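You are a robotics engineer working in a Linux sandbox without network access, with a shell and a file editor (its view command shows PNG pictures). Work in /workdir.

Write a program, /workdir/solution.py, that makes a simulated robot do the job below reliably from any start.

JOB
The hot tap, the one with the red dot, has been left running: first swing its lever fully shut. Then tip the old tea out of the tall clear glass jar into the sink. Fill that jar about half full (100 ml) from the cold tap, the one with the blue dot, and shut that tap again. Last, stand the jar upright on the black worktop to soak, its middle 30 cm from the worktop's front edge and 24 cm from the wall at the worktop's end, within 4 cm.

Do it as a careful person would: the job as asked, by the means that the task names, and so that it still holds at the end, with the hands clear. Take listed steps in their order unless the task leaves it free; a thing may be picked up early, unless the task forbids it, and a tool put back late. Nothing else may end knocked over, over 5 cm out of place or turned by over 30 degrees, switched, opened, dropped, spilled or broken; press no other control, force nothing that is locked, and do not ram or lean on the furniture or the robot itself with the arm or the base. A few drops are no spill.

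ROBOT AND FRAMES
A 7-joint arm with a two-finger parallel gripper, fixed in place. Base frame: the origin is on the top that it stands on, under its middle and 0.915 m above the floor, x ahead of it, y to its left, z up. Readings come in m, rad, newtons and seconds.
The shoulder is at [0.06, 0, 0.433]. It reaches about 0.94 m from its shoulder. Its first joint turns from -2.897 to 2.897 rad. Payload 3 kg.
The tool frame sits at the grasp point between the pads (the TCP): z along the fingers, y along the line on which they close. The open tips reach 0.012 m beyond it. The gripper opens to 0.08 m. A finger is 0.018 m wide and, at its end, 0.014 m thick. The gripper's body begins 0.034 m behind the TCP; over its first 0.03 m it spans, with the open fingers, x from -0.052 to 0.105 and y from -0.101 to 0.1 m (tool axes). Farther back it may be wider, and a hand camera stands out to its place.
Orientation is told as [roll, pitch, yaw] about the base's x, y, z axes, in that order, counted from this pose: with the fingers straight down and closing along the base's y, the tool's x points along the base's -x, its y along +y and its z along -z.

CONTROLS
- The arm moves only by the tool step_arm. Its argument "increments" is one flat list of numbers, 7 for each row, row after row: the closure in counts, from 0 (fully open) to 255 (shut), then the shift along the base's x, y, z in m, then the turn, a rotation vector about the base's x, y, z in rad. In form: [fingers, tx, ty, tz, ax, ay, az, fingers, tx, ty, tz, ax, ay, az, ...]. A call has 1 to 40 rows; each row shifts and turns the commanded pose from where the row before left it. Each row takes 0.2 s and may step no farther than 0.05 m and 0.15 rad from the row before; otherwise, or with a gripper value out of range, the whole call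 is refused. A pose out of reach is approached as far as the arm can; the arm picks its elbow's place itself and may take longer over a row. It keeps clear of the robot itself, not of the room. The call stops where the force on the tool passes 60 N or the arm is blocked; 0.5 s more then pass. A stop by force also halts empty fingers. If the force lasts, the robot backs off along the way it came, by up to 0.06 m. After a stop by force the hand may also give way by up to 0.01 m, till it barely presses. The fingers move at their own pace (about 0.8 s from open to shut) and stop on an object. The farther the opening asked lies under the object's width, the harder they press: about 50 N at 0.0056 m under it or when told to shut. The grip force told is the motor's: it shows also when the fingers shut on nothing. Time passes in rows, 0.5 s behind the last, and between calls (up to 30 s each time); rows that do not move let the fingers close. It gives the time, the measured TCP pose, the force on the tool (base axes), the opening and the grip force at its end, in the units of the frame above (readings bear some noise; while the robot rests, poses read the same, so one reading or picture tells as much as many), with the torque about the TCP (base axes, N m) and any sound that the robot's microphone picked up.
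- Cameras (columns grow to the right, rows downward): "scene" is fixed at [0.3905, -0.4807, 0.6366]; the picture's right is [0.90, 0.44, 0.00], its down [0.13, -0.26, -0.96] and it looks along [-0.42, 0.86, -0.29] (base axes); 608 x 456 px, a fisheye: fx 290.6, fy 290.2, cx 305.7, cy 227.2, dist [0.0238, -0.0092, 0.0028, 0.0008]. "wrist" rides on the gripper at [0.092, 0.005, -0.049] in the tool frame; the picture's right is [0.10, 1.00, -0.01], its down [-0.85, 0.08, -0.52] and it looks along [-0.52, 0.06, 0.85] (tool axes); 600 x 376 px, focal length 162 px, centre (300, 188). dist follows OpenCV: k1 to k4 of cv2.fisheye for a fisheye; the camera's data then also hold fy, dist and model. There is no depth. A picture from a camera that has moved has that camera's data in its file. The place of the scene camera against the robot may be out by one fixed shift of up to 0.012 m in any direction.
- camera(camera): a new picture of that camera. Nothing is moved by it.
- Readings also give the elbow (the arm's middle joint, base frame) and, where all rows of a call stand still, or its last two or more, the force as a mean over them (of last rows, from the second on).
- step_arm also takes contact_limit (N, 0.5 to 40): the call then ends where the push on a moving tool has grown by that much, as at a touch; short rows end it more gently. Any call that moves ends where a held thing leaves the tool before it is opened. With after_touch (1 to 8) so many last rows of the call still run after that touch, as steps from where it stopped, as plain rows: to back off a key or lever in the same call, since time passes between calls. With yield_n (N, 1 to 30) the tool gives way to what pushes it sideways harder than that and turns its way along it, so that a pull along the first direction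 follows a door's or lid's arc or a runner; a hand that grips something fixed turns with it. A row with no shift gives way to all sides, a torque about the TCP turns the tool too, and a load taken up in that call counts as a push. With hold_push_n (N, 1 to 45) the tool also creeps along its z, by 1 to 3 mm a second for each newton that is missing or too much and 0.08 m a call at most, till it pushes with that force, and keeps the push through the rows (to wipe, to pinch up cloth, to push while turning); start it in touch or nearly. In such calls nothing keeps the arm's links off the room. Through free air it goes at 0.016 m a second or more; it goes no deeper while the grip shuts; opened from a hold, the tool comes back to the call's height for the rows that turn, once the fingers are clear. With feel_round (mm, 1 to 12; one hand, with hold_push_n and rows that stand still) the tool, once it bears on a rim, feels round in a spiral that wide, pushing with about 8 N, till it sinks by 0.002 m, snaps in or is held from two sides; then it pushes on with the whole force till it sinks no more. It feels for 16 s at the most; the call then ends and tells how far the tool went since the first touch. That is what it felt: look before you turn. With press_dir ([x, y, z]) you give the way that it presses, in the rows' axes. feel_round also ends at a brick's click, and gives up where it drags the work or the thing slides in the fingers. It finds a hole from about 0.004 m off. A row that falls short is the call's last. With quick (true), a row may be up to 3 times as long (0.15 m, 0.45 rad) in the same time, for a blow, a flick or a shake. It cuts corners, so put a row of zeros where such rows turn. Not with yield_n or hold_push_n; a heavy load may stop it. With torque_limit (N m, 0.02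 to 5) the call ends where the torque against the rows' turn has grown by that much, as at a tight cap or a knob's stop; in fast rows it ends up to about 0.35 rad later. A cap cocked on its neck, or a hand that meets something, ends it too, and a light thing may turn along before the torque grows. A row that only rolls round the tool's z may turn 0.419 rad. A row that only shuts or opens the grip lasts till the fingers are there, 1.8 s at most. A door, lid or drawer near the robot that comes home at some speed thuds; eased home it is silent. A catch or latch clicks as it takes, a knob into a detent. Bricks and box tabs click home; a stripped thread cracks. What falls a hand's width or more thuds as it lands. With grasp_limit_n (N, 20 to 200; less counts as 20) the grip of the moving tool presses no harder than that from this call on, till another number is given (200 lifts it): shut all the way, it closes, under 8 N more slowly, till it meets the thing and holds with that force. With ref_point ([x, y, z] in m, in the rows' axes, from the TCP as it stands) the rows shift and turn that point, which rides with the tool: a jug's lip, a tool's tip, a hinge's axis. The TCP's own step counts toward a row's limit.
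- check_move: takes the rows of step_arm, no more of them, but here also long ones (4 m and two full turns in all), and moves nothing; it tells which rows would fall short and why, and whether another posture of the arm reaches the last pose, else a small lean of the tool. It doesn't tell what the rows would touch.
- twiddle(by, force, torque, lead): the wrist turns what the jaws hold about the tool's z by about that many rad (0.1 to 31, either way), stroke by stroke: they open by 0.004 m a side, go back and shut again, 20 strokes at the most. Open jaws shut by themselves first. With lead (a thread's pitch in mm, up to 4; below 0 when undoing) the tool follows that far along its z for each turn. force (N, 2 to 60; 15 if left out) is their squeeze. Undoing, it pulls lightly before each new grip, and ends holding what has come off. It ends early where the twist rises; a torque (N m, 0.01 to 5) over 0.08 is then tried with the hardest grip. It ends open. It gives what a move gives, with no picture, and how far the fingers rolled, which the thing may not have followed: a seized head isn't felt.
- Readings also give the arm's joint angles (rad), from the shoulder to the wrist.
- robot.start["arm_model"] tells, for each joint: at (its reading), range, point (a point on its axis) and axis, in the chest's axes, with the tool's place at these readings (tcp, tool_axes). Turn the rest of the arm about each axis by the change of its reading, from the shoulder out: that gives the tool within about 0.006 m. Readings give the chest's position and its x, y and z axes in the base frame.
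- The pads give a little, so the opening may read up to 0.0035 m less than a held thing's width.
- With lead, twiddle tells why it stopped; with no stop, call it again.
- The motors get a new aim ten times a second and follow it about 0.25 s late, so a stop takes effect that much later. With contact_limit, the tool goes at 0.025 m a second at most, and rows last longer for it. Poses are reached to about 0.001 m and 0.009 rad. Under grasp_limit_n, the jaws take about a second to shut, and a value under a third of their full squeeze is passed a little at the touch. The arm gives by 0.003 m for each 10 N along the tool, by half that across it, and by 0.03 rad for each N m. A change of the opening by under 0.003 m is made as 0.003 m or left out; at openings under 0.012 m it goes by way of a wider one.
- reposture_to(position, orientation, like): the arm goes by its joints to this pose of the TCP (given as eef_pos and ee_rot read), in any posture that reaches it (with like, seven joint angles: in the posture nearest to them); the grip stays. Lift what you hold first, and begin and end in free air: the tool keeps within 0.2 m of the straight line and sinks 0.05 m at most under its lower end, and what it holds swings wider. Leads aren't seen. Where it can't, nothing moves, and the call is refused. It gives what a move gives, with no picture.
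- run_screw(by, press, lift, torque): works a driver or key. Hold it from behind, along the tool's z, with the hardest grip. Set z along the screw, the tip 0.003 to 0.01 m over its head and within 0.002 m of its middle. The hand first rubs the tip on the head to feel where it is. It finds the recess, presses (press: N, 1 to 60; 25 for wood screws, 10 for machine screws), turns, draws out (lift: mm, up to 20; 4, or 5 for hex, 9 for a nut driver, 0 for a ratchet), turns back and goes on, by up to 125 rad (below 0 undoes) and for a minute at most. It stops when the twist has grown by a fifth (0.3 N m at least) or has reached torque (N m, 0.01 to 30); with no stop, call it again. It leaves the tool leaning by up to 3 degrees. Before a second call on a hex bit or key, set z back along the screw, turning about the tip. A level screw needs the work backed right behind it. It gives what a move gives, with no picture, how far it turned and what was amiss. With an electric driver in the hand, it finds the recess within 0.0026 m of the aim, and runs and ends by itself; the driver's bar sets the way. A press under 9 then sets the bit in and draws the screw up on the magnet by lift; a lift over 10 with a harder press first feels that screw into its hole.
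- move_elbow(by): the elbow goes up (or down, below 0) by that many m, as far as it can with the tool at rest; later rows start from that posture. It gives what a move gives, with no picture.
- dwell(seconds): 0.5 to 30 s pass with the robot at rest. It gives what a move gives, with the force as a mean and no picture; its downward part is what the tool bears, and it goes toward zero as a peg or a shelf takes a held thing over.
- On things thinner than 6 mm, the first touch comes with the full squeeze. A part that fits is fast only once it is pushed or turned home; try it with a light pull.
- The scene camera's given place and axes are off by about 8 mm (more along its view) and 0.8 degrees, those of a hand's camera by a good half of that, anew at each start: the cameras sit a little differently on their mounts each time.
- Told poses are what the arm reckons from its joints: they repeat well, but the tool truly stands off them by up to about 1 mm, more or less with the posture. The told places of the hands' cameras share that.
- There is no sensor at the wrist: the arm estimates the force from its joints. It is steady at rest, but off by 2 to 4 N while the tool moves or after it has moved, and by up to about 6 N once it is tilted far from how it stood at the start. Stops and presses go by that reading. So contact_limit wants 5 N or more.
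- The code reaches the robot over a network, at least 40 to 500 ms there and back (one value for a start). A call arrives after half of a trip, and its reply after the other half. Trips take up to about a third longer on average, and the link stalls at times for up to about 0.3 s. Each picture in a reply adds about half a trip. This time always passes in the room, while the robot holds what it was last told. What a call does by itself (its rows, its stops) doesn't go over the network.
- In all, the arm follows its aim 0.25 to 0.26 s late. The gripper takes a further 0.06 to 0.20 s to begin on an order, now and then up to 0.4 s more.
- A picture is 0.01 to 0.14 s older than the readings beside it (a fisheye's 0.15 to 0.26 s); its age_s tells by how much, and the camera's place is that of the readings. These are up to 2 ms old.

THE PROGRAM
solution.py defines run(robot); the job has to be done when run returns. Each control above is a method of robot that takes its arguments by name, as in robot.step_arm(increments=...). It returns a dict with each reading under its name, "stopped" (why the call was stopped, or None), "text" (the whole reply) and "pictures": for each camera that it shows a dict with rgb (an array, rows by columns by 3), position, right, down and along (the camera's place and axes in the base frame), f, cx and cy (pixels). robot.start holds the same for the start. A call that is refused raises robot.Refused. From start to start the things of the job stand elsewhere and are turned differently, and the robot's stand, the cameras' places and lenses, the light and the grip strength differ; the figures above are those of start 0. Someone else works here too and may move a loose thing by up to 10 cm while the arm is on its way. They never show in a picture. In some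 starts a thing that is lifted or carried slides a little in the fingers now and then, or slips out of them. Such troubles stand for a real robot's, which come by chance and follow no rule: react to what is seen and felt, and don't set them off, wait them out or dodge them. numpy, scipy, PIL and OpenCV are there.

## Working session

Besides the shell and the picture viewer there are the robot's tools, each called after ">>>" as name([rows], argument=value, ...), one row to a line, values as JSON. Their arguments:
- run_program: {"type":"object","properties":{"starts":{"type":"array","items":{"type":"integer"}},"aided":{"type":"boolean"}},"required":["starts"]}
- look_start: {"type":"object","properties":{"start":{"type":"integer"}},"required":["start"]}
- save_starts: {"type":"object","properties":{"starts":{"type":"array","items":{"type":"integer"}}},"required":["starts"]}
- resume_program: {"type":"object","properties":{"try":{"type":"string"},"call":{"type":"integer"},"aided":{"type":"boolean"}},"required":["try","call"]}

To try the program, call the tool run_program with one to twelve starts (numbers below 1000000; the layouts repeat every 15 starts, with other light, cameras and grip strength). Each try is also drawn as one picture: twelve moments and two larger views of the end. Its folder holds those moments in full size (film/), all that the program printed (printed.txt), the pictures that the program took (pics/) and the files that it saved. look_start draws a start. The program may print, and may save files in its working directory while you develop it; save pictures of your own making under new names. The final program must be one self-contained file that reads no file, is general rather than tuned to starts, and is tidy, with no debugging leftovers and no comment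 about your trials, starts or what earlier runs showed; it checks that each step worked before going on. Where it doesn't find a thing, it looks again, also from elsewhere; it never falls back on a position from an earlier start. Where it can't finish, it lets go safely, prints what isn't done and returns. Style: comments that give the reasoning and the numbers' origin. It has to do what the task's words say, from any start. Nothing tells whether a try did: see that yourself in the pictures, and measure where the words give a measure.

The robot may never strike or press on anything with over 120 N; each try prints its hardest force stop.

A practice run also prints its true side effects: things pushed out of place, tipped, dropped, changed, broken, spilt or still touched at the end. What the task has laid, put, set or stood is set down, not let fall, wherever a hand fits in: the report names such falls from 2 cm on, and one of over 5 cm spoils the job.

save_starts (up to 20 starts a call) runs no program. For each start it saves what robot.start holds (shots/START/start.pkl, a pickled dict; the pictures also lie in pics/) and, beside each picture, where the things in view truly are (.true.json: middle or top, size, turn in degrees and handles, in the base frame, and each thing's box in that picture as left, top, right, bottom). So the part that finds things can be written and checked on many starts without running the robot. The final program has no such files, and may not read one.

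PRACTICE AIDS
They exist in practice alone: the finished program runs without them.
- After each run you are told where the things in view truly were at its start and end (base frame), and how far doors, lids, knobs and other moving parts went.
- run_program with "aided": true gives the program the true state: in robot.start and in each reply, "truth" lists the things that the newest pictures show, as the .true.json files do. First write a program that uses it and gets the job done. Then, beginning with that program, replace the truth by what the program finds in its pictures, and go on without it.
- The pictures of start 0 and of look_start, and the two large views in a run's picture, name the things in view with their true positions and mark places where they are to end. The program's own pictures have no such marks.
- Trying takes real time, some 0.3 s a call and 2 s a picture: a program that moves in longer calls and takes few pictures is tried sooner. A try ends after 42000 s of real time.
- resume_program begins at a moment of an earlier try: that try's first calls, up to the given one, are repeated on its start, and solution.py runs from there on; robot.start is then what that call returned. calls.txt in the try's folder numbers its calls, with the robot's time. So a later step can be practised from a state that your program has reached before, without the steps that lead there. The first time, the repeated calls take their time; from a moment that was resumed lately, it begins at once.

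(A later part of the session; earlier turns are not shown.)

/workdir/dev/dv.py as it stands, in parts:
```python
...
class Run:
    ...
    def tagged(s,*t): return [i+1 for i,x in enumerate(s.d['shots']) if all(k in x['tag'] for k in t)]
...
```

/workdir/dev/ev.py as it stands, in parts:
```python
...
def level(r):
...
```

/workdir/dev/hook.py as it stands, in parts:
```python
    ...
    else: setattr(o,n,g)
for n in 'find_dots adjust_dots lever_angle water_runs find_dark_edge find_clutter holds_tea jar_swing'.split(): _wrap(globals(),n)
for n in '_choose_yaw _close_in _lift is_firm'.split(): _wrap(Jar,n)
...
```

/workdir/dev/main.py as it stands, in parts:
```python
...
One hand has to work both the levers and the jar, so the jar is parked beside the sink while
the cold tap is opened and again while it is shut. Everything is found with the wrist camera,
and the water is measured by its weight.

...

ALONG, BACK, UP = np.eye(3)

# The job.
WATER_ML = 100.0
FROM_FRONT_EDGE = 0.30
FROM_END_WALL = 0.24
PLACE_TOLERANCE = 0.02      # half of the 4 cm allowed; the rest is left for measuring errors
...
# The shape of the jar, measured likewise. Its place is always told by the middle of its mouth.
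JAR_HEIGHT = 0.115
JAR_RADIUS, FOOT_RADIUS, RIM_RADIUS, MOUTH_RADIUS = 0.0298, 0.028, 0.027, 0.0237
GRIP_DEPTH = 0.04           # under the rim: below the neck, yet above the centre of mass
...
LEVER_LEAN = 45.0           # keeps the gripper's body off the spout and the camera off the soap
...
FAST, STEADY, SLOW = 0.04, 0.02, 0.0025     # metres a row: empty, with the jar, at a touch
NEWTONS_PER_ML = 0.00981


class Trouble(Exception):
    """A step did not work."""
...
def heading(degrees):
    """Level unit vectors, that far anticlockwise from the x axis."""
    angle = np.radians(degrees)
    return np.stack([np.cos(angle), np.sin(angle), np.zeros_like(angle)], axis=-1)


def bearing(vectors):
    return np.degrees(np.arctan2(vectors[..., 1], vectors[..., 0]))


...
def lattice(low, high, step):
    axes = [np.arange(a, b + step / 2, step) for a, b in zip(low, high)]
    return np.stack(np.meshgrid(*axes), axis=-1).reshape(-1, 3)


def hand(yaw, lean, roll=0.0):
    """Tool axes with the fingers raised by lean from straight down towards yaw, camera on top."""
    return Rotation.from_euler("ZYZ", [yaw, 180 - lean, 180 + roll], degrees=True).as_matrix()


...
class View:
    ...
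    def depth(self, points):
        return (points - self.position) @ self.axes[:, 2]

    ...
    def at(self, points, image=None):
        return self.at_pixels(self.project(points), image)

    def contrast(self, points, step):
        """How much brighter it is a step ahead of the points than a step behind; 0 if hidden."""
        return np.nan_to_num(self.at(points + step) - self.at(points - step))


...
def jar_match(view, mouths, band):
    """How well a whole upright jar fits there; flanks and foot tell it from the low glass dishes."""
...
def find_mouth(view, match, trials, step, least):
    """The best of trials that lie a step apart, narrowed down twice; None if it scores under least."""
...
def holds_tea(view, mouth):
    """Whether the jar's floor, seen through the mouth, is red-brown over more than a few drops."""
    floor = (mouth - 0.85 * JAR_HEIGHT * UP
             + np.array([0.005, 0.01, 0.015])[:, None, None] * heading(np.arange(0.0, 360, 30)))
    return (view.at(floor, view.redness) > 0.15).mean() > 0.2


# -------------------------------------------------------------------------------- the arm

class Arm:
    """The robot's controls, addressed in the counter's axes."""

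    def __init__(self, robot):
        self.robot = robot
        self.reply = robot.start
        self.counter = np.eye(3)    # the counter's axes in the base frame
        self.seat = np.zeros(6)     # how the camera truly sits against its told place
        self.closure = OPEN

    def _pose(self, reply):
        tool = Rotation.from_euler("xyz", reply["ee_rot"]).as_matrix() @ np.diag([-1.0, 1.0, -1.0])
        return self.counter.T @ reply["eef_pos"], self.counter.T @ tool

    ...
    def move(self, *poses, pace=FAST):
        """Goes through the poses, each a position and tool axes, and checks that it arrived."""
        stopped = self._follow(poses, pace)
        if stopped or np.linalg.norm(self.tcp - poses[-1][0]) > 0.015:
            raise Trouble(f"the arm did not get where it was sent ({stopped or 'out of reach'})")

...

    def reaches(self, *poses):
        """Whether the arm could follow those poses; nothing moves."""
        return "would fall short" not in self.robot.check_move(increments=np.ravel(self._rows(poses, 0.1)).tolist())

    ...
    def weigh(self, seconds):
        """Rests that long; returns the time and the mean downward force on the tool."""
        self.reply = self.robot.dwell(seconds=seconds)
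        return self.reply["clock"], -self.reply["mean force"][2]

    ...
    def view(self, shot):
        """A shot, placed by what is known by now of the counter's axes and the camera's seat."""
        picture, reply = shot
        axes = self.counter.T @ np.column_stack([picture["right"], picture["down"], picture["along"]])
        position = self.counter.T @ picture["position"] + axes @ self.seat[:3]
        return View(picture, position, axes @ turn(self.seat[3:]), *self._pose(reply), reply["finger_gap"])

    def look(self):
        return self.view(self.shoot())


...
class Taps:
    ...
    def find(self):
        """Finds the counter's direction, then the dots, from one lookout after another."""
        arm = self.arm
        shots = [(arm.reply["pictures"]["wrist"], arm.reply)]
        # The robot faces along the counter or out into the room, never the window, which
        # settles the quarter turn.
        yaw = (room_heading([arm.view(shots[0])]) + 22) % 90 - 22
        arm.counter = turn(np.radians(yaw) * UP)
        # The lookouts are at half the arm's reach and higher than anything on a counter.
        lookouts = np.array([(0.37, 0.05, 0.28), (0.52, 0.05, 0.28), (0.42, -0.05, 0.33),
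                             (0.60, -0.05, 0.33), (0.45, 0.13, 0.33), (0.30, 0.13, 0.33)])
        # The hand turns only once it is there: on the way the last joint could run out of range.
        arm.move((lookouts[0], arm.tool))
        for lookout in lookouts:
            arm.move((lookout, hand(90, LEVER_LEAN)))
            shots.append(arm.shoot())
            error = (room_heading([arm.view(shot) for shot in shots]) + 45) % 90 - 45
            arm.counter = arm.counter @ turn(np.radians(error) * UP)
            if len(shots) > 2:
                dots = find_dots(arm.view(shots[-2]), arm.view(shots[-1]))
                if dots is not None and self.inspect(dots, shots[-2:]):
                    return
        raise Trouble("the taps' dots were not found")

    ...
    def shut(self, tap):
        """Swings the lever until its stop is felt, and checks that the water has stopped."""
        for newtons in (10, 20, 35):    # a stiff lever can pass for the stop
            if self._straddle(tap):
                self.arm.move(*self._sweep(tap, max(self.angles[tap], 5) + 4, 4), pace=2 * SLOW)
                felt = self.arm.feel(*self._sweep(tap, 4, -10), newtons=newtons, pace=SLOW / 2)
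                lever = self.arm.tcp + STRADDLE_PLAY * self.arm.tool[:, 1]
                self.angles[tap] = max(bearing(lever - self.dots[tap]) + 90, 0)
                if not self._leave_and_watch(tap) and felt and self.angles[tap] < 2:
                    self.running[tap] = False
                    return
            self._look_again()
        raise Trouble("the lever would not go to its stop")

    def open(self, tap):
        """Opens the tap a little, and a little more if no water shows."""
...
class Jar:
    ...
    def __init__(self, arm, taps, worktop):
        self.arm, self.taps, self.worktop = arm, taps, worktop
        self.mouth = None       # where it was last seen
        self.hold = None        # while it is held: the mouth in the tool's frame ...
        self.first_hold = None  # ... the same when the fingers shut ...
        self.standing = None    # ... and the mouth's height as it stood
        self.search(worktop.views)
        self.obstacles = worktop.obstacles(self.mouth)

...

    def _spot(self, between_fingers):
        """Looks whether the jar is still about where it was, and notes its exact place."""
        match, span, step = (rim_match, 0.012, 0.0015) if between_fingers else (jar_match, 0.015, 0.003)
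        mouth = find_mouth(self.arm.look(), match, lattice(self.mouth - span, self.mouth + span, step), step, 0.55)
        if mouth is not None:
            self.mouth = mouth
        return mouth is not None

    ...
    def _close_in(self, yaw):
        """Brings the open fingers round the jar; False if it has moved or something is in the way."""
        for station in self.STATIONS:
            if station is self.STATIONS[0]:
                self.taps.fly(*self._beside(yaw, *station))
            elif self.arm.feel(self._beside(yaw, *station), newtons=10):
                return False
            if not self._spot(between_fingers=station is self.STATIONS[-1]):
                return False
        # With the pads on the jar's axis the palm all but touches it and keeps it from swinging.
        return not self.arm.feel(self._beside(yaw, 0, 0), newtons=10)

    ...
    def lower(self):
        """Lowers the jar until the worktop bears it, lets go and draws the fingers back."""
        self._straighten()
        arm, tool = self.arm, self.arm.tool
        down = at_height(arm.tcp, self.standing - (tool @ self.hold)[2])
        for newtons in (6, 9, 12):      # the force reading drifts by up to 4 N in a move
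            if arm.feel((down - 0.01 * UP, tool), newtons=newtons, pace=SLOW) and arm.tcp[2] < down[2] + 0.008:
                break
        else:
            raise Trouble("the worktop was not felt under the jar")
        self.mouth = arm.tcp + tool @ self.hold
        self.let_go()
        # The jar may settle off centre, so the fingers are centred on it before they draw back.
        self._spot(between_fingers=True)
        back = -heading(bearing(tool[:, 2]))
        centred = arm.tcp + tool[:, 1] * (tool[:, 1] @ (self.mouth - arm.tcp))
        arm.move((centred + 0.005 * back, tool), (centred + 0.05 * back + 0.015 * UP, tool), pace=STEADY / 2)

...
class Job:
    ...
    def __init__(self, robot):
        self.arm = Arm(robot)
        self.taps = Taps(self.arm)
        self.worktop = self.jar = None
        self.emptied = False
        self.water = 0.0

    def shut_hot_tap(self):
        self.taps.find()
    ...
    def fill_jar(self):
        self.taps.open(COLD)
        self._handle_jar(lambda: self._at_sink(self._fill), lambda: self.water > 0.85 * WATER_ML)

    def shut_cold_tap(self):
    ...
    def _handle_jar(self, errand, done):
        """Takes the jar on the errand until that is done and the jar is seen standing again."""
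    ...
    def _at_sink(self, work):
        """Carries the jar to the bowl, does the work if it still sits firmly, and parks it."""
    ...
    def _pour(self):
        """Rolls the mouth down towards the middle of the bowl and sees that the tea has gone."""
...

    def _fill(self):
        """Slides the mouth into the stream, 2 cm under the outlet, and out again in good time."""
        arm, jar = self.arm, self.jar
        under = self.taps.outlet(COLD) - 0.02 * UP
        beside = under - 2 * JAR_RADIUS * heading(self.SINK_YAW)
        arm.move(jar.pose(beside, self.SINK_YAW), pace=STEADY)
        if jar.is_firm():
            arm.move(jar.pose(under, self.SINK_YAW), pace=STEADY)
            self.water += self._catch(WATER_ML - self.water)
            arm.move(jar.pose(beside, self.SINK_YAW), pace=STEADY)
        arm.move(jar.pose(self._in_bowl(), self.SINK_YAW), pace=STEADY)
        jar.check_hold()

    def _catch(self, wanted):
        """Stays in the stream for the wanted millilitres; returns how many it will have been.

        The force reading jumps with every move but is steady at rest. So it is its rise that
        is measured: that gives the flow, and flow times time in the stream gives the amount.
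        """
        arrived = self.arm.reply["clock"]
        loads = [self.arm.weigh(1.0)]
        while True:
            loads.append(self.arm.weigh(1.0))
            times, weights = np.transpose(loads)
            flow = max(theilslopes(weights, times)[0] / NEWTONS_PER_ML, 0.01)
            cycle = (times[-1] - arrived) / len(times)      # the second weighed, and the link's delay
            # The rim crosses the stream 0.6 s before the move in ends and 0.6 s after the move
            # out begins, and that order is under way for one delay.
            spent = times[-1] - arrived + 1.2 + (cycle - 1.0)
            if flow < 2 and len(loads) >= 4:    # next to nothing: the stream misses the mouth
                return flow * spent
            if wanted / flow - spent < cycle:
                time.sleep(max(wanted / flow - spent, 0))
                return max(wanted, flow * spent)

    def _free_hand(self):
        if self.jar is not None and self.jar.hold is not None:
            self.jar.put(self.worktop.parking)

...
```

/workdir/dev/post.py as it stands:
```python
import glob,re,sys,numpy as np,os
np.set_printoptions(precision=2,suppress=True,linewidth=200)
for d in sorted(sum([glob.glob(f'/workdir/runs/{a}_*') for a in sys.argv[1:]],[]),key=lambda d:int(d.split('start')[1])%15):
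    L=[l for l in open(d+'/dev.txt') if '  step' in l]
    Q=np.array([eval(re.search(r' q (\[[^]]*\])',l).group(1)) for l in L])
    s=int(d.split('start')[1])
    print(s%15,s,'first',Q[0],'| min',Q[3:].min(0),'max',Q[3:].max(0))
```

```bash
cd /workdir/dev && cat > p1.py <<'E'
s=open('main.py').read()
def rep(a,b):
    global s
    assert s.count(a)==1,(s.count(a),a)
    s=s.replace(a,b)
rep('''WATER_ML = 100.0
''','''WATER_ML = 100.0
WATER_TOLERANCE = 11.0      # ml; 5 mm of level in this jar
''')
rep('''JAR_HEIGHT = 0.115
''','''JAR_HEIGHT, JAR_FLOOR = 0.115, 0.004
''')
rep('''NEWTONS_PER_ML = 0.00981
''','''
# Filling.
NEWTONS_PER_ML = 0.00981
TRICKLE = 2.0               # ml a second; with less, the stream is missing the mouth
DIP_SECONDS = 1.9           # in the stream while moving: 0.6 s each way, 0.7 s for the order out
''')
rep('''    return (view.at(floor, view.redness) > 0.15).mean() > 0.2
''','''    return (view.at(floor, view.redness) > 0.15).mean() > 0.2


def water_in(view, mouth):
    """The millilitres in a standing jar, seen through its mouth, or None if no water shows.

    The surface is a disc some 3 % greener than the glass; its far edge tells the depth.
    """
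    depths = np.arange(0.008, 0.096, 0.0005)
    outward = heading(bearing(mouth - view.position) + np.linspace(-80, 80, 40))
    edges = mouth + (depths + JAR_FLOOR - JAR_HEIGHT)[:, None, None] * UP + RIM_RADIUS * outward
    scores = np.tanh(view.contrast(edges, 0.002 * outward, view.redness) / 0.03).mean(axis=1)
    return 1e6 * np.pi * RIM_RADIUS ** 2 * depths[scores.argmax()] if scores.max() > 0.45 else None
''')
rep('''    def contrast(self, points, step):
        """How much brighter it is a step ahead of the points than a step behind; 0 if hidden."""
        return np.nan_to_num(self.at(points + step) - self.at(points - step))
''','''    def contrast(self, points, step, image=None):
        """How much brighter it is a step ahead of the points than a step behind; 0 if hidden."""
        return np.nan_to_num(self.at(points + step, image) - self.at(points - step, image))
''')
rep('''ALONG, BACK, UP = np.eye(3)
''','''ALONG, BACK, UP = np.eye(3)
FINGERS_DOWN = np.diag([-1.0, 1.0, -1.0])   # the tool axes from which orientations are told
''')
rep('''.as_matrix() @ np.diag([-1.0, 1.0, -1.0])
''','''.as_matrix() @ FINGERS_DOWN
''')
rep('''    def reaches(self, *poses):
''','''    def square_up(self, tool):
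        """Turns the hand to those axes where it is, and puts the elbow in the arm's upright plane.

        From an elbow that is swung out, the shoulder would flip over at the near tap and leave
        the wrist at the end of its range. The posture asked for is the arm drawn in and facing
        along the counter, with no twist in the upper arm and the wrist bent to the window.
        """
        angles = Rotation.from_matrix(self.counter @ tool @ FINGERS_DOWN).as_euler("xyz")
        posture = [float(np.radians(bearing(self.counter[:, 0]))) - 0.2, -0.3, 0.0, 2.9, 1.0, 1.0, 0.6]
        self.reply = self.robot.reposture_to(position=self.reply["eef_pos"], orientation=angles.tolist(),
                                             like=posture)
        if self.reply["stopped"]:
            raise Trouble(f"the arm did not get into its working posture ({self.reply['stopped']})")

    def reaches(self, *poses):
''')
rep('''        # The hand turns only once it is there: on the way the last joint could run out of range.
        arm.move((lookouts[0], arm.tool))
''','''        # The hand turns only once it is there, where there is room for it to swing.
        arm.move((lookouts[0], arm.tool))
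        arm.square_up(hand(90, LEVER_LEAN))
''')
rep('''        for newtons in (10, 20, 35):    # a stiff lever can pass for the stop
''','''        # A stiff lever can pass for the stop, so a light touch counts only within 2.5 degrees
        # (2.5 mm) of where the stop should be, and a harder push is trusted further.
        for newtons, slack in ((10, 2.5), (20, 4), (35, 5)):
''')
rep("and felt and self.angles[tap] < 2:","and felt and self.angles[tap] < slack:")
rep('''        self.standing = None    # ... and the mouth's height as it stood
''','''        self.standing = None    # ... and the mouth's height as it stood
        self.gauged = None      # the millilitres of water seen in it when it was last set down
''')
rep('''        """Looks whether the jar is still about where it was, and notes its exact place."""
        match, span, step = (rim_match, 0.012, 0.0015) if between_fingers else (jar_match, 0.015, 0.003)
        mouth = find_mouth(self.arm.look(), match, lattice(self.mouth - span, self.mouth + span, step), step, 0.55)
''','''        """Whether the jar is still about where it was; notes its exact place."""
        match, span, step = (rim_match, 0.012, 0.0015) if between_fingers else (jar_match, 0.015, 0.003)
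        mouth = find_mouth(view, match, lattice(self.mouth - span, self.mouth + span, step), step, 0.55)
''')
rep("def _spot(self, between_fingers):","def _spot(self, view, between_fingers):")
rep("self._spot(between_fingers=station is","self._spot(self.arm.look(), between_fingers=station is")
rep('''        # The jar may settle off centre, so the fingers are centred on it before they draw back.
        self._spot(between_fingers=True)
''','''        view = arm.look()
        self.gauged = water_in(view, self.mouth) if self._spot(view, between_fingers=True) else None
        # The jar may settle off centre, so the fingers are centred on it before they draw back.
''')
rep('''        self.water = 0.0

''','''        self.water = 0.0    # ml in the jar
        self.flow = 0.0     # ml a second from the cold tap, once measured

''')
rep('''        self._handle_jar(lambda: self._at_sink(self._fill), lambda: self.water > 0.85 * WATER_ML)
''','''        self._handle_jar(self._fetch_water, lambda: abs(self.water - WATER_ML) < WATER_TOLERANCE)
''')
rep('''    def _fill(self):
        """Slides the mouth into the stream, 2 cm under the outlet, and out again in good time."""
        arm, jar = self.arm, self.jar
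''','''    def _fetch_water(self):
        """One trip to the running tap; the level in the parked jar then corrects the weighing."""
        self._at_sink(self._fill)
        if self.jar.gauged is not None and self.water > 0:
            self.flow *= self.jar.gauged / self.water
            self.water = self.jar.gauged

    def _fill(self):
        """Slides the mouth into the stream, 2 cm under the outlet, and out again in good time."""
        arm, jar = self.arm, self.jar
        if self.water > WATER_ML:   # pouring off just a little can't be measured, so it starts anew
            self._pour()
            self.water = 0.0
''')
a=s.index('    def _catch(self, wanted):'); b=s.index('    def _free_hand(self):')
s=s[:a]+'''    def _catch(self, wanted):
        """Stays in the stream for the wanted millilitres; returns how many it will have been."""
        since = self.arm.reply["clock"] - DIP_SECONDS
        if self.flow < TRICKLE:
            self.flow = self._weigh_flow(wanted, since)
        spent = self.arm.reply["clock"] - since
        rest = max(wanted / self.flow - spent, 0) if self.flow >= TRICKLE else 0
        time.sleep(rest)
        return self.flow * (spent + rest)

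    def _weigh_flow(self, wanted, since):
        """Weighs the filling jar until another weighing would overfill it; returns the flow.

        The force reading jumps with every move but is steady at rest, so only its rise is used.
        """
        loads = [self.arm.weigh(1.0)]
        while True:
            loads.append(self.arm.weigh(1.0))
            times, weights = np.transpose(loads)
            flow = max(theilslopes(weights, times)[0] / NEWTONS_PER_ML, 0)
            if flow * (2 * times[-1] - times[-2] - since) > wanted or (flow < TRICKLE and len(loads) >= 4):
                return flow

'''+s[b:]
rep('''Everything is found with the wrist camera,
and the water is measured by its weight.''','''Everything is found with the wrist camera.
The water is dosed by its weight and checked by its level.''')
open('main.py','w').write(s)
E
python p1.py && sed -i 's/holds_tea jar_swing/holds_tea jar_swing water_in/' hook.py && cat > w6.py <<'E'
from dv import *
import os
for d in sorted(glob.glob('/workdir/runs/01[12]_*')):
    if '147' in d: continue
    r=Run(os.path.basename(d)); x,y,z=r.d['dots'][1]; top=r.d['goal'][2]; o=[]
    T=M.lattice((x+.10,y-.455,top+.115),(x+.165,y+.08,top+.115),.003)
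    for n in r.tagged('tour')+r.tagged('find_again'):
        v=r.view(n); m=M.find_mouth(v,M.jar_match,T,.003,-9); o.append(M.jar_match(v,m[None],.001)[0])
    print(d[-3:],'%.2f'%max(o),end='; ')
E
python w6.py; grep -h "mouth jar.* q 0.[0-6]" ../runs/01[12]*/dev.txt | cut -c1-110
```

```text
120 0.56; 121 0.54; 122 0.52; 123 0.56; 124 0.30; 125 0.55; 126 0.44; 127 0.56; 128 0.44; 129 0.29; 131 0.49; 132 0.54; 140 0.45; 141 0.41; 142 0.51; 143 0.44; 144 0.51; 145 0.55; 146 0.54; 148 0.45; 149 0.49; 150 0.32; 151 0.52; 55.6 mouth jar_match [ 0.903  -0.0957  0.107 ] q 0.56 hand [-70.8 -19.6 320.2] pic 11 cpu 0.3
55.6 mouth jar_match [ 0.9017 -0.0949  0.1072] q 0.68 hand [-70.8 -20.7 319.1] pic 11 cpu 0.2
46.7 mouth jar_match [0.7939 0.0967 0.1   ] q 0.65 hand [ -81.9 -271.7  250.4] pic 11 cpu 0.3
50.2 mouth jar_match [0.7919 0.102  0.1005] q 0.61 hand [ -85.6 -273.3  248.5] pic 11 cpu 0.2
132.5 mouth jar_match [ 0.7766 -0.0829  0.1097] q 0.09 hand [-14.6   3.3  62.5] pic 25 cpu 0.0
134.2 mouth jar_match [ 0.7823 -0.1512  0.1062] q 0.68 hand [-100.4   67.2   54.8] pic 26 cpu 0.3
47.9 mouth jar_match [0.7409 0.1428 0.096 ] q 0.54 hand [ -87.  -314.   254.8] pic 11 cpu 0.2
52.6 mouth jar_match [0.8259 0.034  0.1077] q 0.65 hand [ -73.8 -154.4  304.3] pic 11 cpu 0.2
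```

```bash
cd /workdir/dev; cat > skew.py <<'E'
_wf=Job._weigh_flow
def _w(s,wanted,since):
    k=1.3 if s.arm.robot.start['joint angles'][0]>1.3 else .72
    return k*_wf(s,wanted/k,since)
Job._weigh_flow=_w
E
cat main.py hook.py skew.py > ../solution.py; head -1 ../runs/012_start142/dev.txt
```

```text
1.8   step 5  [0.3694 0.0499 0.2805] F [1.0, -1.2, 0.7] gap 0.0802 0.1 q [0.644, -0.555, -0.728, 2.95, -0.56, 0.71, 0.44]  
```

>>> run_program(starts=[147,131], aided=true)

```text
start 147: the program ran to its end; ended at 274 s after 188 calls; force stops 0; side effects: none; picture: runs/014_start147/film.png
truly, at the start (base frame, m): hot tap lever middle [0.313, 0.185, 0.129], turned to 40.0 degrees (shut 0.0, open 90.0); small glass jar middle [0.795, -0.061, 0.044], turned 104.0 degrees; sink middle [0.152, 0.019, -0.09], turned -94.0 degrees; worktop end top [0.807, -0.081, -0.013], turned -94.0 degrees; hand soap pump middle [0.478, 0.241, 0.177], slid to -0.0 (shut 0.0, open 0.013); cold tap lever middle [0.487, 0.169, 0.129], turned to 0.0 degrees (shut 0.0, open 90.0); bottle brush middle [0.157, 0.268, 0.01], turned -4.0 degrees; hand soap bottle middle [0.482, 0.247, 0.07], turned -33.0 degrees; pink dosing cup middle [0.595, 0.18, 0.016], turned -100.0 degrees
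truly, at the end (base frame, m): hot tap lever middle [0.307, 0.184, 0.129], turned to -0.0 degrees (shut 0.0, open 90.0); small glass jar middle [0.767, 0.006, 0.044], turned 109.0 degrees; sink middle [0.152, 0.019, -0.09], turned -94.0 degrees; worktop end top [0.807, -0.081, -0.013], turned -94.0 degrees; cold tap lever middle [0.487, 0.169, 0.129], turned to -0.0 degrees (shut 0.0, open 90.0); hand soap pump middle [0.478, 0.241, 0.177], slid to -0.0 (shut 0.0, open 0.013); hand soap bottle middle [0.482, 0.247, 0.07], turned -33.0 degrees; pink dosing cup middle [0.595, 0.18, 0.016], turned -100.0 degrees; sink plug middle [0.485, -0.107, -0.149], turned -95.0 degrees; bottle brush middle [0.157, 0.268, 0.01], turned -4.0 degrees; glass ramekin middle [0.727, 0.209, 0.006], turned -53.0 degrees
truly, parts that move: hot tap lever turns from 0 (shut) to 90 (open) degrees: 40 at the start, -0 to 40 on the way, -0 at the end; hand soap pump slides from 0 (shut) to 13 (open) mm: -0 at the start, -0 to -0 on the way, -0 at the end; cold tap lever turns from 0 (shut) to 90 (open) degrees: 0 at the start, 0 to 12.6 on the way, -0 at the end
Done: both taps are shut, and the jar stands in its place with about 97 ml.

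start 131: the program ran to its end; ended at 287 s after 176 calls; force stops 0; side effects: none; picture: runs/014_start131/film.png
truly, at the start (base frame, m): hot tap lever middle [0.046, 0.428, 0.13], turned to 40.0 degrees (shut 0.0, open 90.0); small glass jar middle [0.617, 0.552, 0.046], turned -128.0 degrees; sink middle [0.09, 0.201, -0.088], turned -38.0 degrees; worktop end top [0.547, 0.682, -0.012], turned -38.0 degrees
truly, at the end (base frame, m): hot tap lever middle [0.044, 0.423, 0.13], turned to -0.0 degrees (shut 0.0, open 90.0); small glass jar middle [0.453, 0.705, 0.045], turned -112.0 degrees; sink middle [0.09, 0.201, -0.088], turned -38.0 degrees; worktop end top [0.547, 0.682, -0.012], turned -38.0 degrees; cold tap lever middle [0.159, 0.561, 0.13], turned to -0.0 degrees (shut 0.0, open 90.0); hand soap pump middle [0.094, 0.596, 0.179], slid to -0.0 (shut 0.0, open 0.013); hand soap bottle middle [0.091, 0.602, 0.071], turned 22.0 degrees; pink dosing cup middle [0.235, 0.674, 0.017], turned -31.0 degrees; sink plug middle [0.365, 0.447, -0.148], turned -84.0 degrees; bottle brush middle [-0.111, 0.347, 0.012], turned 52.0 degrees; glass ramekin middle [0.256, 0.78, 0.008], turned -2.0 degrees
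truly, parts that move: hot tap lever turns from 0 (shut) to 90 (open) degrees: 40 at the start, -0 to 40 on the way, -0 at the end; cold tap lever turns from 0 (shut) to 90 (open) degrees: 0 at the start, 0 to 13.3 on the way, -0 at the end; hand soap pump slides from 0 (shut) to 13 (open) mm: -0 at the start, -0 to -0 on the way, -0 at the end
Done: both taps are shut, and the jar stands in its place with about 102 ml.
```

```bash
cd /workdir/dev && grep -h "water_in\|holds_tea" ../runs/014_*/dev.txt; python ev.py 014; python post.py 014; cat main.py hook.py > ../solution.py
```

```text
85.5 holds_tea -> False
95.5 water_in -> None
167.6 water_in -> 131.68771005685025
208.7 holds_tea -> False
234.6 water_in -> 101.91483647877975
281.1 water_in -> 100.76972595654627
86.3 holds_tea -> False
96.0 water_in -> None
159.8 water_in -> 65.27129976730838
201.9 water_in -> 97.33439438984583
243.1 water_in -> 98.4795049120793
268.0 water_in -> 101.91483647877975
014_start131 ml 102 level 47.5/45.0 mm flow 8.2 miss 0.13 lev 41 1 qj 0.80 qr 0.57 F 6 moved 0 slid 0 tea 0 t 287.4   OK about 102 ml.
014_start147 ml 97 level 46.0/46.0 mm flow 8.6 miss 0.12 lev 40 1 qj 0.78 qr 0.64 F 7 moved 0 slid 1 -5.0 1.0 tea 0 t 274.1   OK about 97 ml.
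11 131 first [ 0.47 -0.45  0.81  2.86  0.52  0.67  0.81] | min [ 0.33  0.09 -0.14  1.16  0.58  0.15 -2.16] max [1.   1.35 0.49 2.74 2.51 1.5  0.83]
12 147 first [ 1.   -0.79 -1.1   2.91 -0.93  0.92  0.73] | min [-0.63 -0.17 -0.2   1.54  0.62  0.37 -2.25] max [-0.01  1.15  0.28  2.96  2.39  1.56  0.66]
```

>>> run_program(starts=[152,153,154,156,157,158,162,164,167,171,173,177])

```text
start 152: the program ran to its end; ended at 237 s after 142 calls; force stops 0; side effects: none; picture: runs/015_start152/film.png
truly, at the start (base frame, m): hot tap lever middle [0.127, 0.397, 0.134], turned to 40.0 degrees (shut 0.0, open 90.0); small glass jar middle [0.771, 0.483, 0.049], turned 70.0 degrees; sink middle [0.119, 0.166, -0.085], turned -52.0 degrees; worktop end top [0.673, 0.53, -0.008], turned -52.0 degrees; bottle brush middle [-0.044, 0.354, 0.015], turned 38.0 degrees; hand soap pump middle [0.212, 0.55, 0.183], slid to -0.0 (shut 0.0, open 0.013); cold tap lever middle [0.268, 0.501, 0.134], turned to 0.0 degrees (shut 0.0, open 90.0); hand soap bottle middle [0.211, 0.556, 0.075], turned 9.0 degrees
truly, at the end (base frame, m): hot tap lever middle [0.124, 0.392, 0.134], turned to -0.0 degrees (shut 0.0, open 90.0); small glass jar middle [0.588, 0.577, 0.049], turned 75.0 degrees; sink middle [0.119, 0.166, -0.085], turned -52.0 degrees; worktop end top [0.673, 0.53, -0.008], turned -52.0 degrees; cold tap lever middle [0.268, 0.501, 0.134], turned to -0.0 degrees (shut 0.0, open 90.0); hand soap pump middle [0.212, 0.55, 0.183], slid to -0.0 (shut 0.0, open 0.013); hand soap bottle middle [0.211, 0.556, 0.075], turned 9.0 degrees; pink dosing cup middle [0.366, 0.579, 0.021], turned -56.0 degrees; sink plug middle [0.439, 0.298, -0.144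], turned -16.0 degrees; bottle brush middle [-0.044, 0.354, 0.015], turned 38.0 degrees; glass ramekin middle [0.416, 0.695, 0.012], turned -55.0 degrees
truly, parts that move: hot tap lever turns from 0 (shut) to 90 (open) degrees: 40 at the start, -0 to 40 on the way, -0 at the end; hand soap pump slides from 0 (shut) to 13 (open) mm: -0 at the start, -0 to -0 on the way, -0 at the end; cold tap lever turns from 0 (shut) to 90 (open) degrees: 0 at the start, 0 to 10.8 on the way, -0 at the end
Done: both taps are shut, and the jar stands in its place with about 101 ml.

start 153: the program ran to its end; ended at 288 s after 139 calls; force stops 0; side effects: none; picture: runs/015_start153/film.png
truly, at the start (base frame, m): hot tap lever middle [0.072, 0.412, 0.128], turned to 40.0 degrees (shut 0.0, open 90.0); small glass jar middle [0.629, 0.535, 0.043], turned 158.0 degrees; sink middle [0.109, 0.183, -0.091], turned -40.0 degrees; worktop end top [0.582, 0.647, -0.014], turned -40.0 degrees
truly, at the end (base frame, m): hot tap lever middle [0.07, 0.406, 0.128], turned to -0.0 degrees (shut 0.0, open 90.0); small glass jar middle [0.49, 0.674, 0.043], turned 163.0 degrees; sink middle [0.109, 0.183, -0.091], turned -40.0 degrees; worktop end top [0.582, 0.647, -0.014], turned -40.0 degrees; cold tap lever middle [0.19, 0.541, 0.128], turned to -0.0 degrees (shut 0.0, open 90.0); hand soap pump middle [0.127, 0.577, 0.176], slid to -0.0 (shut 0.0, open 0.013); pink dosing cup middle [0.296, 0.615, 0.015], turned -23.0 degrees; hand soap bottle middle [0.124, 0.584, 0.069], turned 20.0 degrees; sink plug middle [0.43, 0.421, -0.15], turned -88.0 degrees; bottle brush middle [-0.087, 0.336, 0.009], turned 50.0 degrees; glass ramekin middle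 [0.298, 0.76, 0.005], turned -99.0 degrees
truly, parts that move: hot tap lever turns from 0 (shut) to 90 (open) degrees: 40 at the start, -0 to 40 on the way, -0 at the end; cold tap lever turns from 0 (shut) to 90 (open) degrees: 0 at the start, 0 to 12.3 on the way, -0 at the end; hand soap pump slides from 0 (shut) to 13 (open) mm: -0 at the start, -0 to -0 on the way, -0 at the end
Done: both taps are shut, and the jar stands in its place with about 103 ml.

start 154: the program ran to its end; ended at 298 s after 175 calls; force stops 0; side effects: none; picture: runs/015_start154/film.png
truly, at the start (base frame, m): hot tap lever middle [0.084, 0.428, 0.136], turned to 40.0 degrees (shut 0.0, open 90.0); small glass jar middle [0.463, 0.664, 0.051], turned -49.0 degrees; sink middle [0.12, 0.2, -0.083], turned -40.0 degrees; worktop end top [0.593, 0.664, -0.007], turned -40.0 degrees; bottle brush middle [-0.076, 0.353, 0.017], turned 50.0 degrees; hand soap pump middle [0.138, 0.594, 0.184], slid to -0.0 (shut 0.0, open 0.013); cold tap lever middle [0.201, 0.557, 0.136], turned to 0.0 degrees (shut 0.0, open 90.0); hand soap bottle middle [0.135, 0.6, 0.076], turned 20.0 degrees
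truly, at the end (base frame, m): hot tap lever middle [0.082, 0.423, 0.136], turned to -0.0 degrees (shut 0.0, open 90.0); small glass jar middle [0.503, 0.694, 0.051], turned -76.0 degrees; sink middle [0.12, 0.2, -0.083], turned -40.0 degrees; worktop end top [0.593, 0.664, -0.007], turned -40.0 degrees; cold tap lever middle [0.201, 0.557, 0.136], turned to -0.0 degrees (shut 0.0, open 90.0); hand soap pump middle [0.138, 0.594, 0.184], slid to -0.0 (shut 0.0, open 0.013); pink dosing cup middle [0.282, 0.628, 0.023], turned -37.0 degrees; hand soap bottle middle [0.135, 0.6, 0.076], turned 20.0 degrees; sink plug middle [0.383, 0.407, -0.143], turned -7.0 degrees; bottle brush middle [-0.076, 0.353, 0.017], turned 50.0 degrees; glass ramekin middle [0.304, 0.773, 0.013], turned -55.0 degrees
truly, parts that move: hot tap lever turns from 0 (shut) to 90 (open) degrees: 40 at the start, -0 to 40 on the way, -0 at the end; hand soap pump slides from 0 (shut) to 13 (open) mm: -0 at the start, -0 to -0 on the way, -0 at the end; cold tap lever turns from 0 (shut) to 90 (open) degrees: 0 at the start, 0 to 12.5 on the way, -0 at the end
Done: both taps are shut, and the jar stands in its place with about 102 ml.

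start 156: the program ran to its end; ended at 236 s after 140 calls; force stops 0; side effects: none; picture: runs/015_start156/film.png
truly, at the start (base frame, m): hot tap lever middle [0.284, 0.219, 0.133], turned to 40.0 degrees (shut 0.0, open 90.0); small glass jar middle [0.702, -0.05, 0.048], turned -149.0 degrees; sink middle [0.146, 0.034, -0.086], turned -86.0 degrees; worktop end top [0.809, 0.021, -0.009], turned -86.0 degrees
truly, at the end (base frame, m): hot tap lever middle [0.278, 0.217, 0.133], turned to -0.0 degrees (shut 0.0, open 90.0); small glass jar middle [0.763, 0.105, 0.048], turned -138.0 degrees; sink middle [0.146, 0.034, -0.086], turned -86.0 degrees; worktop end top [0.809, 0.021, -0.009], turned -86.0 degrees; cold tap lever middle [0.458, 0.226, 0.133], turned to -0.0 degrees (shut 0.0, open 90.0); hand soap pump middle [0.44, 0.297, 0.182], slid to -0.0 (shut 0.0, open 0.013); pink dosing cup middle [0.596, 0.203, 0.02], turned -136.0 degrees; hand soap bottle middle [0.443, 0.303, 0.074], turned -26.0 degrees; sink plug middle [0.462, -0.005, -0.145], turned -138.0 degrees; bottle brush middle [0.144, 0.278, 0.014], turned 4.0 degrees; glass ramekin middle [0.691, 0.304, 0.011], turned -131.0 degrees
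truly, parts that move: hot tap lever turns from 0 (shut) to 90 (open) degrees: 40 at the start, -0 to 40 on the way, -0 at the end; cold tap lever turns from 0 (shut) to 90 (open) degrees: 0 at the start, 0 to 10.4 on the way, -0 at the end; hand soap pump slides from 0 (shut) to 13 (open) mm: -0 at the start, -0 to -0 on the way, -0 at the end
Done: both taps are shut, and the jar stands in its place with about 105 ml.

start 157: the program ran to its end; ended at 274 s after 140 calls; force stops 0; side effects: none; picture: runs/015_start157/film.png
truly, at the start (base frame, m): hot tap lever middle [0.391, 0.168, 0.132], turned to 40.0 degrees (shut 0.0, open 90.0); small glass jar middle [0.769, -0.013, 0.047], turned 44.0 degrees; sink middle [0.228, 0.005, -0.086], turned -94.0 degrees; worktop end top [0.881, -0.106, -0.01], turned -94.0 degrees; bottle brush middle [0.236, 0.253, 0.014], turned -4.0 degrees; hand soap pump middle [0.557, 0.221, 0.181], slid to -0.0 (shut 0.0, open 0.013); cold tap lever middle [0.565, 0.149, 0.132], turned to 0.0 degrees (shut 0.0, open 90.0); hand soap bottle middle [0.561, 0.227, 0.073], turned -34.0 degrees
truly, at the end (base frame, m): hot tap lever middle [0.385, 0.166, 0.132], turned to -0.0 degrees (shut 0.0, open 90.0); small glass jar middle [0.817, -0.013, 0.047], turned 19.0 degrees; sink middle [0.228, 0.005, -0.086], turned -94.0 degrees; worktop end top [0.881, -0.106, -0.01], turned -94.0 degrees; cold tap lever middle [0.565, 0.149, 0.132], turned to -0.0 degrees (shut 0.0, open 90.0); hand soap pump middle [0.557, 0.221, 0.181], slid to -0.0 (shut 0.0, open 0.013); hand soap bottle middle [0.561, 0.227, 0.073], turned -34.0 degrees; pink dosing cup middle [0.686, 0.13, 0.019], turned -50.0 degrees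; sink plug middle [0.566, -0.099, -0.146], turned -72.0 degrees; bottle brush middle [0.236, 0.253, 0.014], turned -4.0 degrees; glass ramekin middle [0.798, 0.177, 0.01], turned -153.0 degrees
truly, parts that move: hot tap lever turns from 0 (shut) to 90 (open) degrees: 40 at the start, -0 to 40 on the way, -0 at the end; hand soap pump slides from 0 (shut) to 13 (open) mm: -0 at the start, -0 to -0 on the way, -0 at the end; cold tap lever turns from 0 (shut) to 90 (open) degrees: 0 at the start, 0 to 11.5 on the way, -0 at the end
Done: both taps are shut, and the jar stands in its place with about 101 ml.

start 158: the program ran to its end; ended at 231 s after 151 calls; force stops 0; side effects: none; picture: runs/015_start158/film.png
truly, at the start (base frame, m): hot tap lever middle [0.458, 0.187, 0.13], turned to 40.0 degrees (shut 0.0, open 90.0); small glass jar middle [0.844, -0.227, 0.045], turned -18.0 degrees; sink middle [0.297, 0.021, -0.089], turned -93.0 degrees; worktop end top [0.952, -0.078, -0.012], turned -93.0 degrees; cold tap lever middle [0.632, 0.171, 0.13], turned to 0.0 degrees (shut 0.0, open 90.0); hand soap pump middle [0.623, 0.243, 0.179], slid to -0.0 (shut 0.0, open 0.013)
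truly, at the end (base frame, m): hot tap lever middle [0.452, 0.185, 0.13], turned to -0.0 degrees (shut 0.0, open 90.0); small glass jar middle [0.917, 0.008, 0.045], turned 4.0 degrees; sink middle [0.297, 0.021, -0.089], turned -93.0 degrees; worktop end top [0.952, -0.078, -0.012], turned -93.0 degrees; cold tap lever middle [0.632, 0.171, 0.13], turned to -0.0 degrees (shut 0.0, open 90.0); hand soap pump middle [0.623, 0.243, 0.179], slid to -0.0 (shut 0.0, open 0.013); hand soap bottle middle [0.626, 0.249, 0.071], turned -33.0 degrees; pink dosing cup middle [0.752, 0.18, 0.017], turned -107.0 degrees; sink plug middle [0.647, -0.071, -0.148], turned -83.0 degrees; bottle brush middle [0.302, 0.269, 0.011], turned -3.0 degrees; glass ramekin middle [0.863, 0.201, 0.008], turned -59.0 degrees
truly, parts that move: hot tap lever turns from 0 (shut) to 90 (open) degrees: 40 at the start, -0 to 40 on the way, -0 at the end; cold tap lever turns from 0 (shut) to 90 (open) degrees: 0 at the start, 0 to 13.3 on the way, -0 at the end; hand soap pump slides from 0 (shut) to 13 (open) mm: -0 at the start, -0 to -0 on the way, -0 at the end
Done: both taps are shut, and the jar stands in its place with about 96 ml.

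start 162: the program ran to its end; ended at 221 s after 143 calls; force stops 0; side effects: none; picture: runs/015_start162/film.png
truly, at the start (base frame, m): hot tap lever middle [0.313, 0.185, 0.129], turned to 40.0 degrees (shut 0.0, open 90.0); small glass jar middle [0.795, -0.061, 0.044], turned 104.0 degrees; sink middle [0.152, 0.019, -0.09], turned -94.0 degrees; worktop end top [0.807, -0.081, -0.013], turned -94.0 degrees; hand soap pump middle [0.478, 0.241, 0.177], slid to -0.0 (shut 0.0, open 0.013); cold tap lever middle [0.487, 0.169, 0.129], turned to 0.0 degrees (shut 0.0, open 90.0); bottle brush middle [0.157, 0.268, 0.01], turned -4.0 degrees; hand soap bottle middle [0.482, 0.247, 0.07], turned -33.0 degrees; pink dosing cup middle [0.595, 0.18, 0.016], turned -100.0 degrees
truly, at the end (base frame, m): hot tap lever middle [0.307, 0.184, 0.129], turned to -0.0 degrees (shut 0.0, open 90.0); small glass jar middle [0.774, 0.006, 0.044], turned 108.0 degrees; sink middle [0.152, 0.019, -0.09], turned -94.0 degrees; worktop end top [0.807, -0.081, -0.013], turned -94.0 degrees; cold tap lever middle [0.487, 0.169, 0.129], turned to -0.0 degrees (shut 0.0, open 90.0); hand soap pump middle [0.478, 0.241, 0.177], slid to -0.0 (shut 0.0, open 0.013); hand soap bottle middle [0.482, 0.247, 0.07], turned -33.0 degrees; pink dosing cup middle [0.595, 0.18, 0.016], turned -100.0 degrees; sink plug middle [0.485, -0.107, -0.149], turned -95.0 degrees; bottle brush middle [0.157, 0.268, 0.01], turned -4.0 degrees; glass ramekin middle [0.727, 0.209, 0.006], turned -53.0 degrees
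truly, parts that move: hot tap lever turns from 0 (shut) to 90 (open) degrees: 40 at the start, -0 to 40 on the way, -0 at the end; hand soap pump slides from 0 (shut) to 13 (open) mm: -0 at the start, -0 to -0 on the way, -0 at the end; cold tap lever turns from 0 (shut) to 90 (open) degrees: 0 at the start, 0 to 10 on the way, -0 at the end
Done: both taps are shut, and the jar stands in its place with about 100 ml.

start 164: the program ran to its end; ended at 355 s after 216 calls; force stops 0; side effects: none; picture: runs/015_start164/film.png
truly, at the start (base frame, m): hot tap lever middle [0.316, 0.218, 0.128], turned to 40.0 degrees (shut 0.0, open 90.0); small glass jar middle [0.731, 0.166, 0.043], turned 11.0 degrees; sink middle [0.175, 0.035, -0.091], turned -87.0 degrees; worktop end top [0.838, 0.01, -0.015], turned -87.0 degrees; cold tap lever middle [0.491, 0.221, 0.128], turned to 0.0 degrees (shut 0.0, open 90.0); hand soap pump middle [0.474, 0.292, 0.176], slid to -0.0 (shut 0.0, open 0.013)
truly, at the end (base frame, m): hot tap lever middle [0.311, 0.215, 0.128], turned to -0.0 degrees (shut 0.0, open 90.0); small glass jar middle [0.796, 0.094, 0.043], turned -66.0 degrees; sink middle [0.175, 0.035, -0.091], turned -87.0 degrees; worktop end top [0.838, 0.01, -0.015], turned -87.0 degrees; cold tap lever middle [0.491, 0.221, 0.128], turned to -0.0 degrees (shut 0.0, open 90.0); hand soap pump middle [0.474, 0.292, 0.176], slid to -0.0 (shut 0.0, open 0.013); hand soap bottle middle [0.477, 0.299, 0.068], turned -27.0 degrees; pink dosing cup middle [0.602, 0.248, 0.015], turned -120.0 degrees; sink plug middle [0.512, -0.043, -0.151], turned -102.0 degrees; bottle brush middle [0.152, 0.282, 0.009], turned 3.0 degrees;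 glass ramekin middle [0.716, 0.287, 0.005], turned -95.0 degrees
truly, parts that move: hot tap lever turns from 0 (shut) to 90 (open) degrees: 40 at the start, -0 to 40 on the way, -0 at the end; cold tap lever turns from 0 (shut) to 90 (open) degrees: 0 at the start, 0 to 12.4 on the way, -0 at the end; hand soap pump slides from 0 (shut) to 13 (open) mm: -0 at the start, -0 to -0 on the way, -0 at the end
Done: both taps are shut, and the jar stands in its place with about 98 ml.

start 167: the program ran to its end; ended at 236 s after 144 calls; force stops 0; side effects: none; picture: runs/015_start167/film.png
truly, at the start (base frame, m): hot tap lever middle [0.127, 0.397, 0.134], turned to 40.0 degrees (shut 0.0, open 90.0); small glass jar middle [0.771, 0.483, 0.049], turned 70.0 degrees; sink middle [0.119, 0.166, -0.085], turned -52.0 degrees; worktop end top [0.673, 0.53, -0.008], turned -52.0 degrees; cold tap lever middle [0.268, 0.501, 0.134], turned to 0.0 degrees (shut 0.0, open 90.0); hand soap pump middle [0.213, 0.55, 0.183], slid to -0.0 (shut 0.0, open 0.013)
truly, at the end (base frame, m): hot tap lever middle [0.124, 0.392, 0.134], turned to -0.0 degrees (shut 0.0, open 90.0); small glass jar middle [0.588, 0.575, 0.049], turned 76.0 degrees; sink middle [0.119, 0.166, -0.085], turned -52.0 degrees; worktop end top [0.673, 0.53, -0.008], turned -52.0 degrees; cold tap lever middle [0.268, 0.501, 0.134], turned to -0.0 degrees (shut 0.0, open 90.0); hand soap pump middle [0.213, 0.55, 0.183], slid to -0.0 (shut 0.0, open 0.013); hand soap bottle middle [0.211, 0.556, 0.075], turned 9.0 degrees; pink dosing cup middle [0.366, 0.579, 0.021], turned -56.0 degrees; sink plug middle [0.439, 0.298, -0.144], turned -16.0 degrees; bottle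 brush middle [-0.044, 0.354, 0.015], turned 38.0 degrees; glass ramekin middle [0.416, 0.695, 0.012], turned -55.0 degrees
truly, parts that move: hot tap lever turns from 0 (shut) to 90 (open) degrees: 40 at the start, -0 to 40 on the way, -0 at the end; cold tap lever turns from 0 (shut) to 90 (open) degrees: 0 at the start, 0 to 11.9 on the way, -0 at the end; hand soap pump slides from 0 (shut) to 13 (open) mm: -0 at the start, -0 to -0 on the way, -0 at the end
Done: both taps are shut, and the jar stands in its place with about 93 ml.

start 171: the program ran to its end; ended at 259 s after 137 calls; force stops 0; side effects: none; picture: runs/015_start171/film.png
truly, at the start (base frame, m): hot tap lever middle [0.284, 0.219, 0.133], turned to 40.0 degrees (shut 0.0, open 90.0); small glass jar middle [0.702, -0.049, 0.048], turned -149.0 degrees; sink middle [0.146, 0.034, -0.086], turned -86.0 degrees; worktop end top [0.809, 0.021, -0.009], turned -86.0 degrees; cold tap lever middle [0.458, 0.226, 0.133], turned to 0.0 degrees (shut 0.0, open 90.0); hand soap pump middle [0.44, 0.297, 0.181], slid to -0.0 (shut 0.0, open 0.013); pink dosing cup middle [0.596, 0.203, 0.02], turned -136.0 degrees; hand soap bottle middle [0.442, 0.303, 0.074], turned -25.0 degrees; glass ramekin middle [0.691, 0.304, 0.011], turned -131.0 degrees; glass ramekin middle [0.772, 0.274, 0.011], turned -79.0 degrees
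truly, at the end (base frame, m): hot tap lever middle [0.278, 0.217, 0.133], turned to -0.0 degrees (shut 0.0, open 90.0); small glass jar middle [0.763, 0.105, 0.048], turned -134.0 degrees; sink middle [0.146, 0.034, -0.086], turned -86.0 degrees; worktop end top [0.809, 0.021, -0.009], turned -86.0 degrees; cold tap lever middle [0.458, 0.226, 0.133], turned to -0.0 degrees (shut 0.0, open 90.0); hand soap pump middle [0.44, 0.297, 0.181], slid to -0.0 (shut 0.0, open 0.013); pink dosing cup middle [0.596, 0.203, 0.02], turned -136.0 degrees; hand soap bottle middle [0.442, 0.303, 0.074], turned -25.0 degrees; sink plug middle [0.462, -0.005, -0.145], turned -138.0 degrees; bottle brush middle [0.144, 0.278, 0.014], turned 4.0 degrees; glass ramekin middle [0.691, 0.304, 0.011], turned -131.0 degrees
truly, parts that move: hot tap lever turns from 0 (shut) to 90 (open) degrees: 40 at the start, -0 to 40 on the way, -0 at the end; cold tap lever turns from 0 (shut) to 90 (open) degrees: 0 at the start, 0 to 12 on the way, -0 at the end; hand soap pump slides from 0 (shut) to 13 (open) mm: -0 at the start, -0 to -0 on the way, -0 at the end
Done: both taps are shut, and the jar stands in its place with about 103 ml.

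start 173: the program ran to its end; ended at 241 s after 139 calls; force stops 0; side effects: none; picture: runs/015_start173/film.png
truly, at the start (base frame, m): hot tap lever middle [0.458, 0.187, 0.13], turned to 40.0 degrees (shut 0.0, open 90.0); small glass jar middle [0.844, -0.227, 0.045], turned -18.0 degrees; sink middle [0.297, 0.021, -0.089], turned -93.0 degrees; worktop end top [0.952, -0.078, -0.012], turned -93.0 degrees; hand soap pump middle [0.623, 0.243, 0.179], slid to -0.0 (shut 0.0, open 0.013); cold tap lever middle [0.632, 0.171, 0.13], turned to 0.0 degrees (shut 0.0, open 90.0); bottle brush middle [0.302, 0.269, 0.011], turned -3.0 degrees; hand soap bottle middle [0.626, 0.249, 0.071], turned -33.0 degrees
truly, at the end (base frame, m): hot tap lever middle [0.452, 0.185, 0.13], turned to -0.0 degrees (shut 0.0, open 90.0); small glass jar middle [0.92, 0.011, 0.045], turned -2.0 degrees; sink middle [0.297, 0.021, -0.089], turned -93.0 degrees; worktop end top [0.952, -0.078, -0.012], turned -93.0 degrees; cold tap lever middle [0.632, 0.171, 0.13], turned to -0.0 degrees (shut 0.0, open 90.0); hand soap pump middle [0.623, 0.243, 0.179], slid to -0.0 (shut 0.0, open 0.013); hand soap bottle middle [0.626, 0.249, 0.071], turned -33.0 degrees; pink dosing cup middle [0.752, 0.18, 0.017], turned -107.0 degrees; sink plug middle [0.647, -0.071, -0.148], turned -83.0 degrees; glass ramekin middle [0.863, 0.201, 0.008], turned -59.0 degrees; bottle brush middle [0.302, 0.269, 0.011], turned -3.0 degrees
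truly, parts that move: hot tap lever turns from 0 (shut) to 90 (open) degrees: 40 at the start, -0 to 40 on the way, -0 at the end; hand soap pump slides from 0 (shut) to 13 (open) mm: -0 at the start, -0 to -0 on the way, -0 at the end; cold tap lever turns from 0 (shut) to 90 (open) degrees: 0 at the start, 0 to 13.1 on the way, -0 at the end
Done: both taps are shut, and the jar stands in its place with about 100 ml.

start 177: the program ran to its end; ended at 214 s after 139 calls; force stops 0; side effects: none; picture: runs/015_start177/film.png
truly, at the start (base frame, m): hot tap lever middle [0.313, 0.185, 0.129], turned to 40.0 degrees (shut 0.0, open 90.0); small glass jar middle [0.795, -0.061, 0.044], turned 104.0 degrees; sink middle [0.152, 0.019, -0.09], turned -94.0 degrees; worktop end top [0.807, -0.081, -0.013], turned -94.0 degrees
truly, at the end (base frame, m): hot tap lever middle [0.307, 0.184, 0.129], turned to -0.0 degrees (shut 0.0, open 90.0); small glass jar middle [0.775, 0.006, 0.044], turned 108.0 degrees; sink middle [0.152, 0.019, -0.09], turned -94.0 degrees; worktop end top [0.807, -0.081, -0.013], turned -94.0 degrees; cold tap lever middle [0.487, 0.169, 0.129], turned to -0.0 degrees (shut 0.0, open 90.0); hand soap pump middle [0.478, 0.241, 0.177], slid to -0.0 (shut 0.0, open 0.013); hand soap bottle middle [0.482, 0.247, 0.07], turned -33.0 degrees; pink dosing cup middle [0.595, 0.18, 0.016], turned -100.0 degrees; sink plug middle [0.485, -0.107, -0.149], turned -95.0 degrees; bottle brush middle [0.157, 0.268, 0.01], turned -4.0 degrees; glass ramekin middle [0.727, 0.209, 0.006], turned -53.0 degrees
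truly, parts that move: hot tap lever turns from 0 (shut) to 90 (open) degrees: 40 at the start, -0 to 40 on the way, -0 at the end; cold tap lever turns from 0 (shut) to 90 (open) degrees: 0 at the start, 0 to 13.9 on the way, -0 at the end; hand soap pump slides from 0 (shut) to 13 (open) mm: -0 at the start, -0 to -0 on the way, -0 at the end
Done: both taps are shut, and the jar stands in its place with about 102 ml.
```

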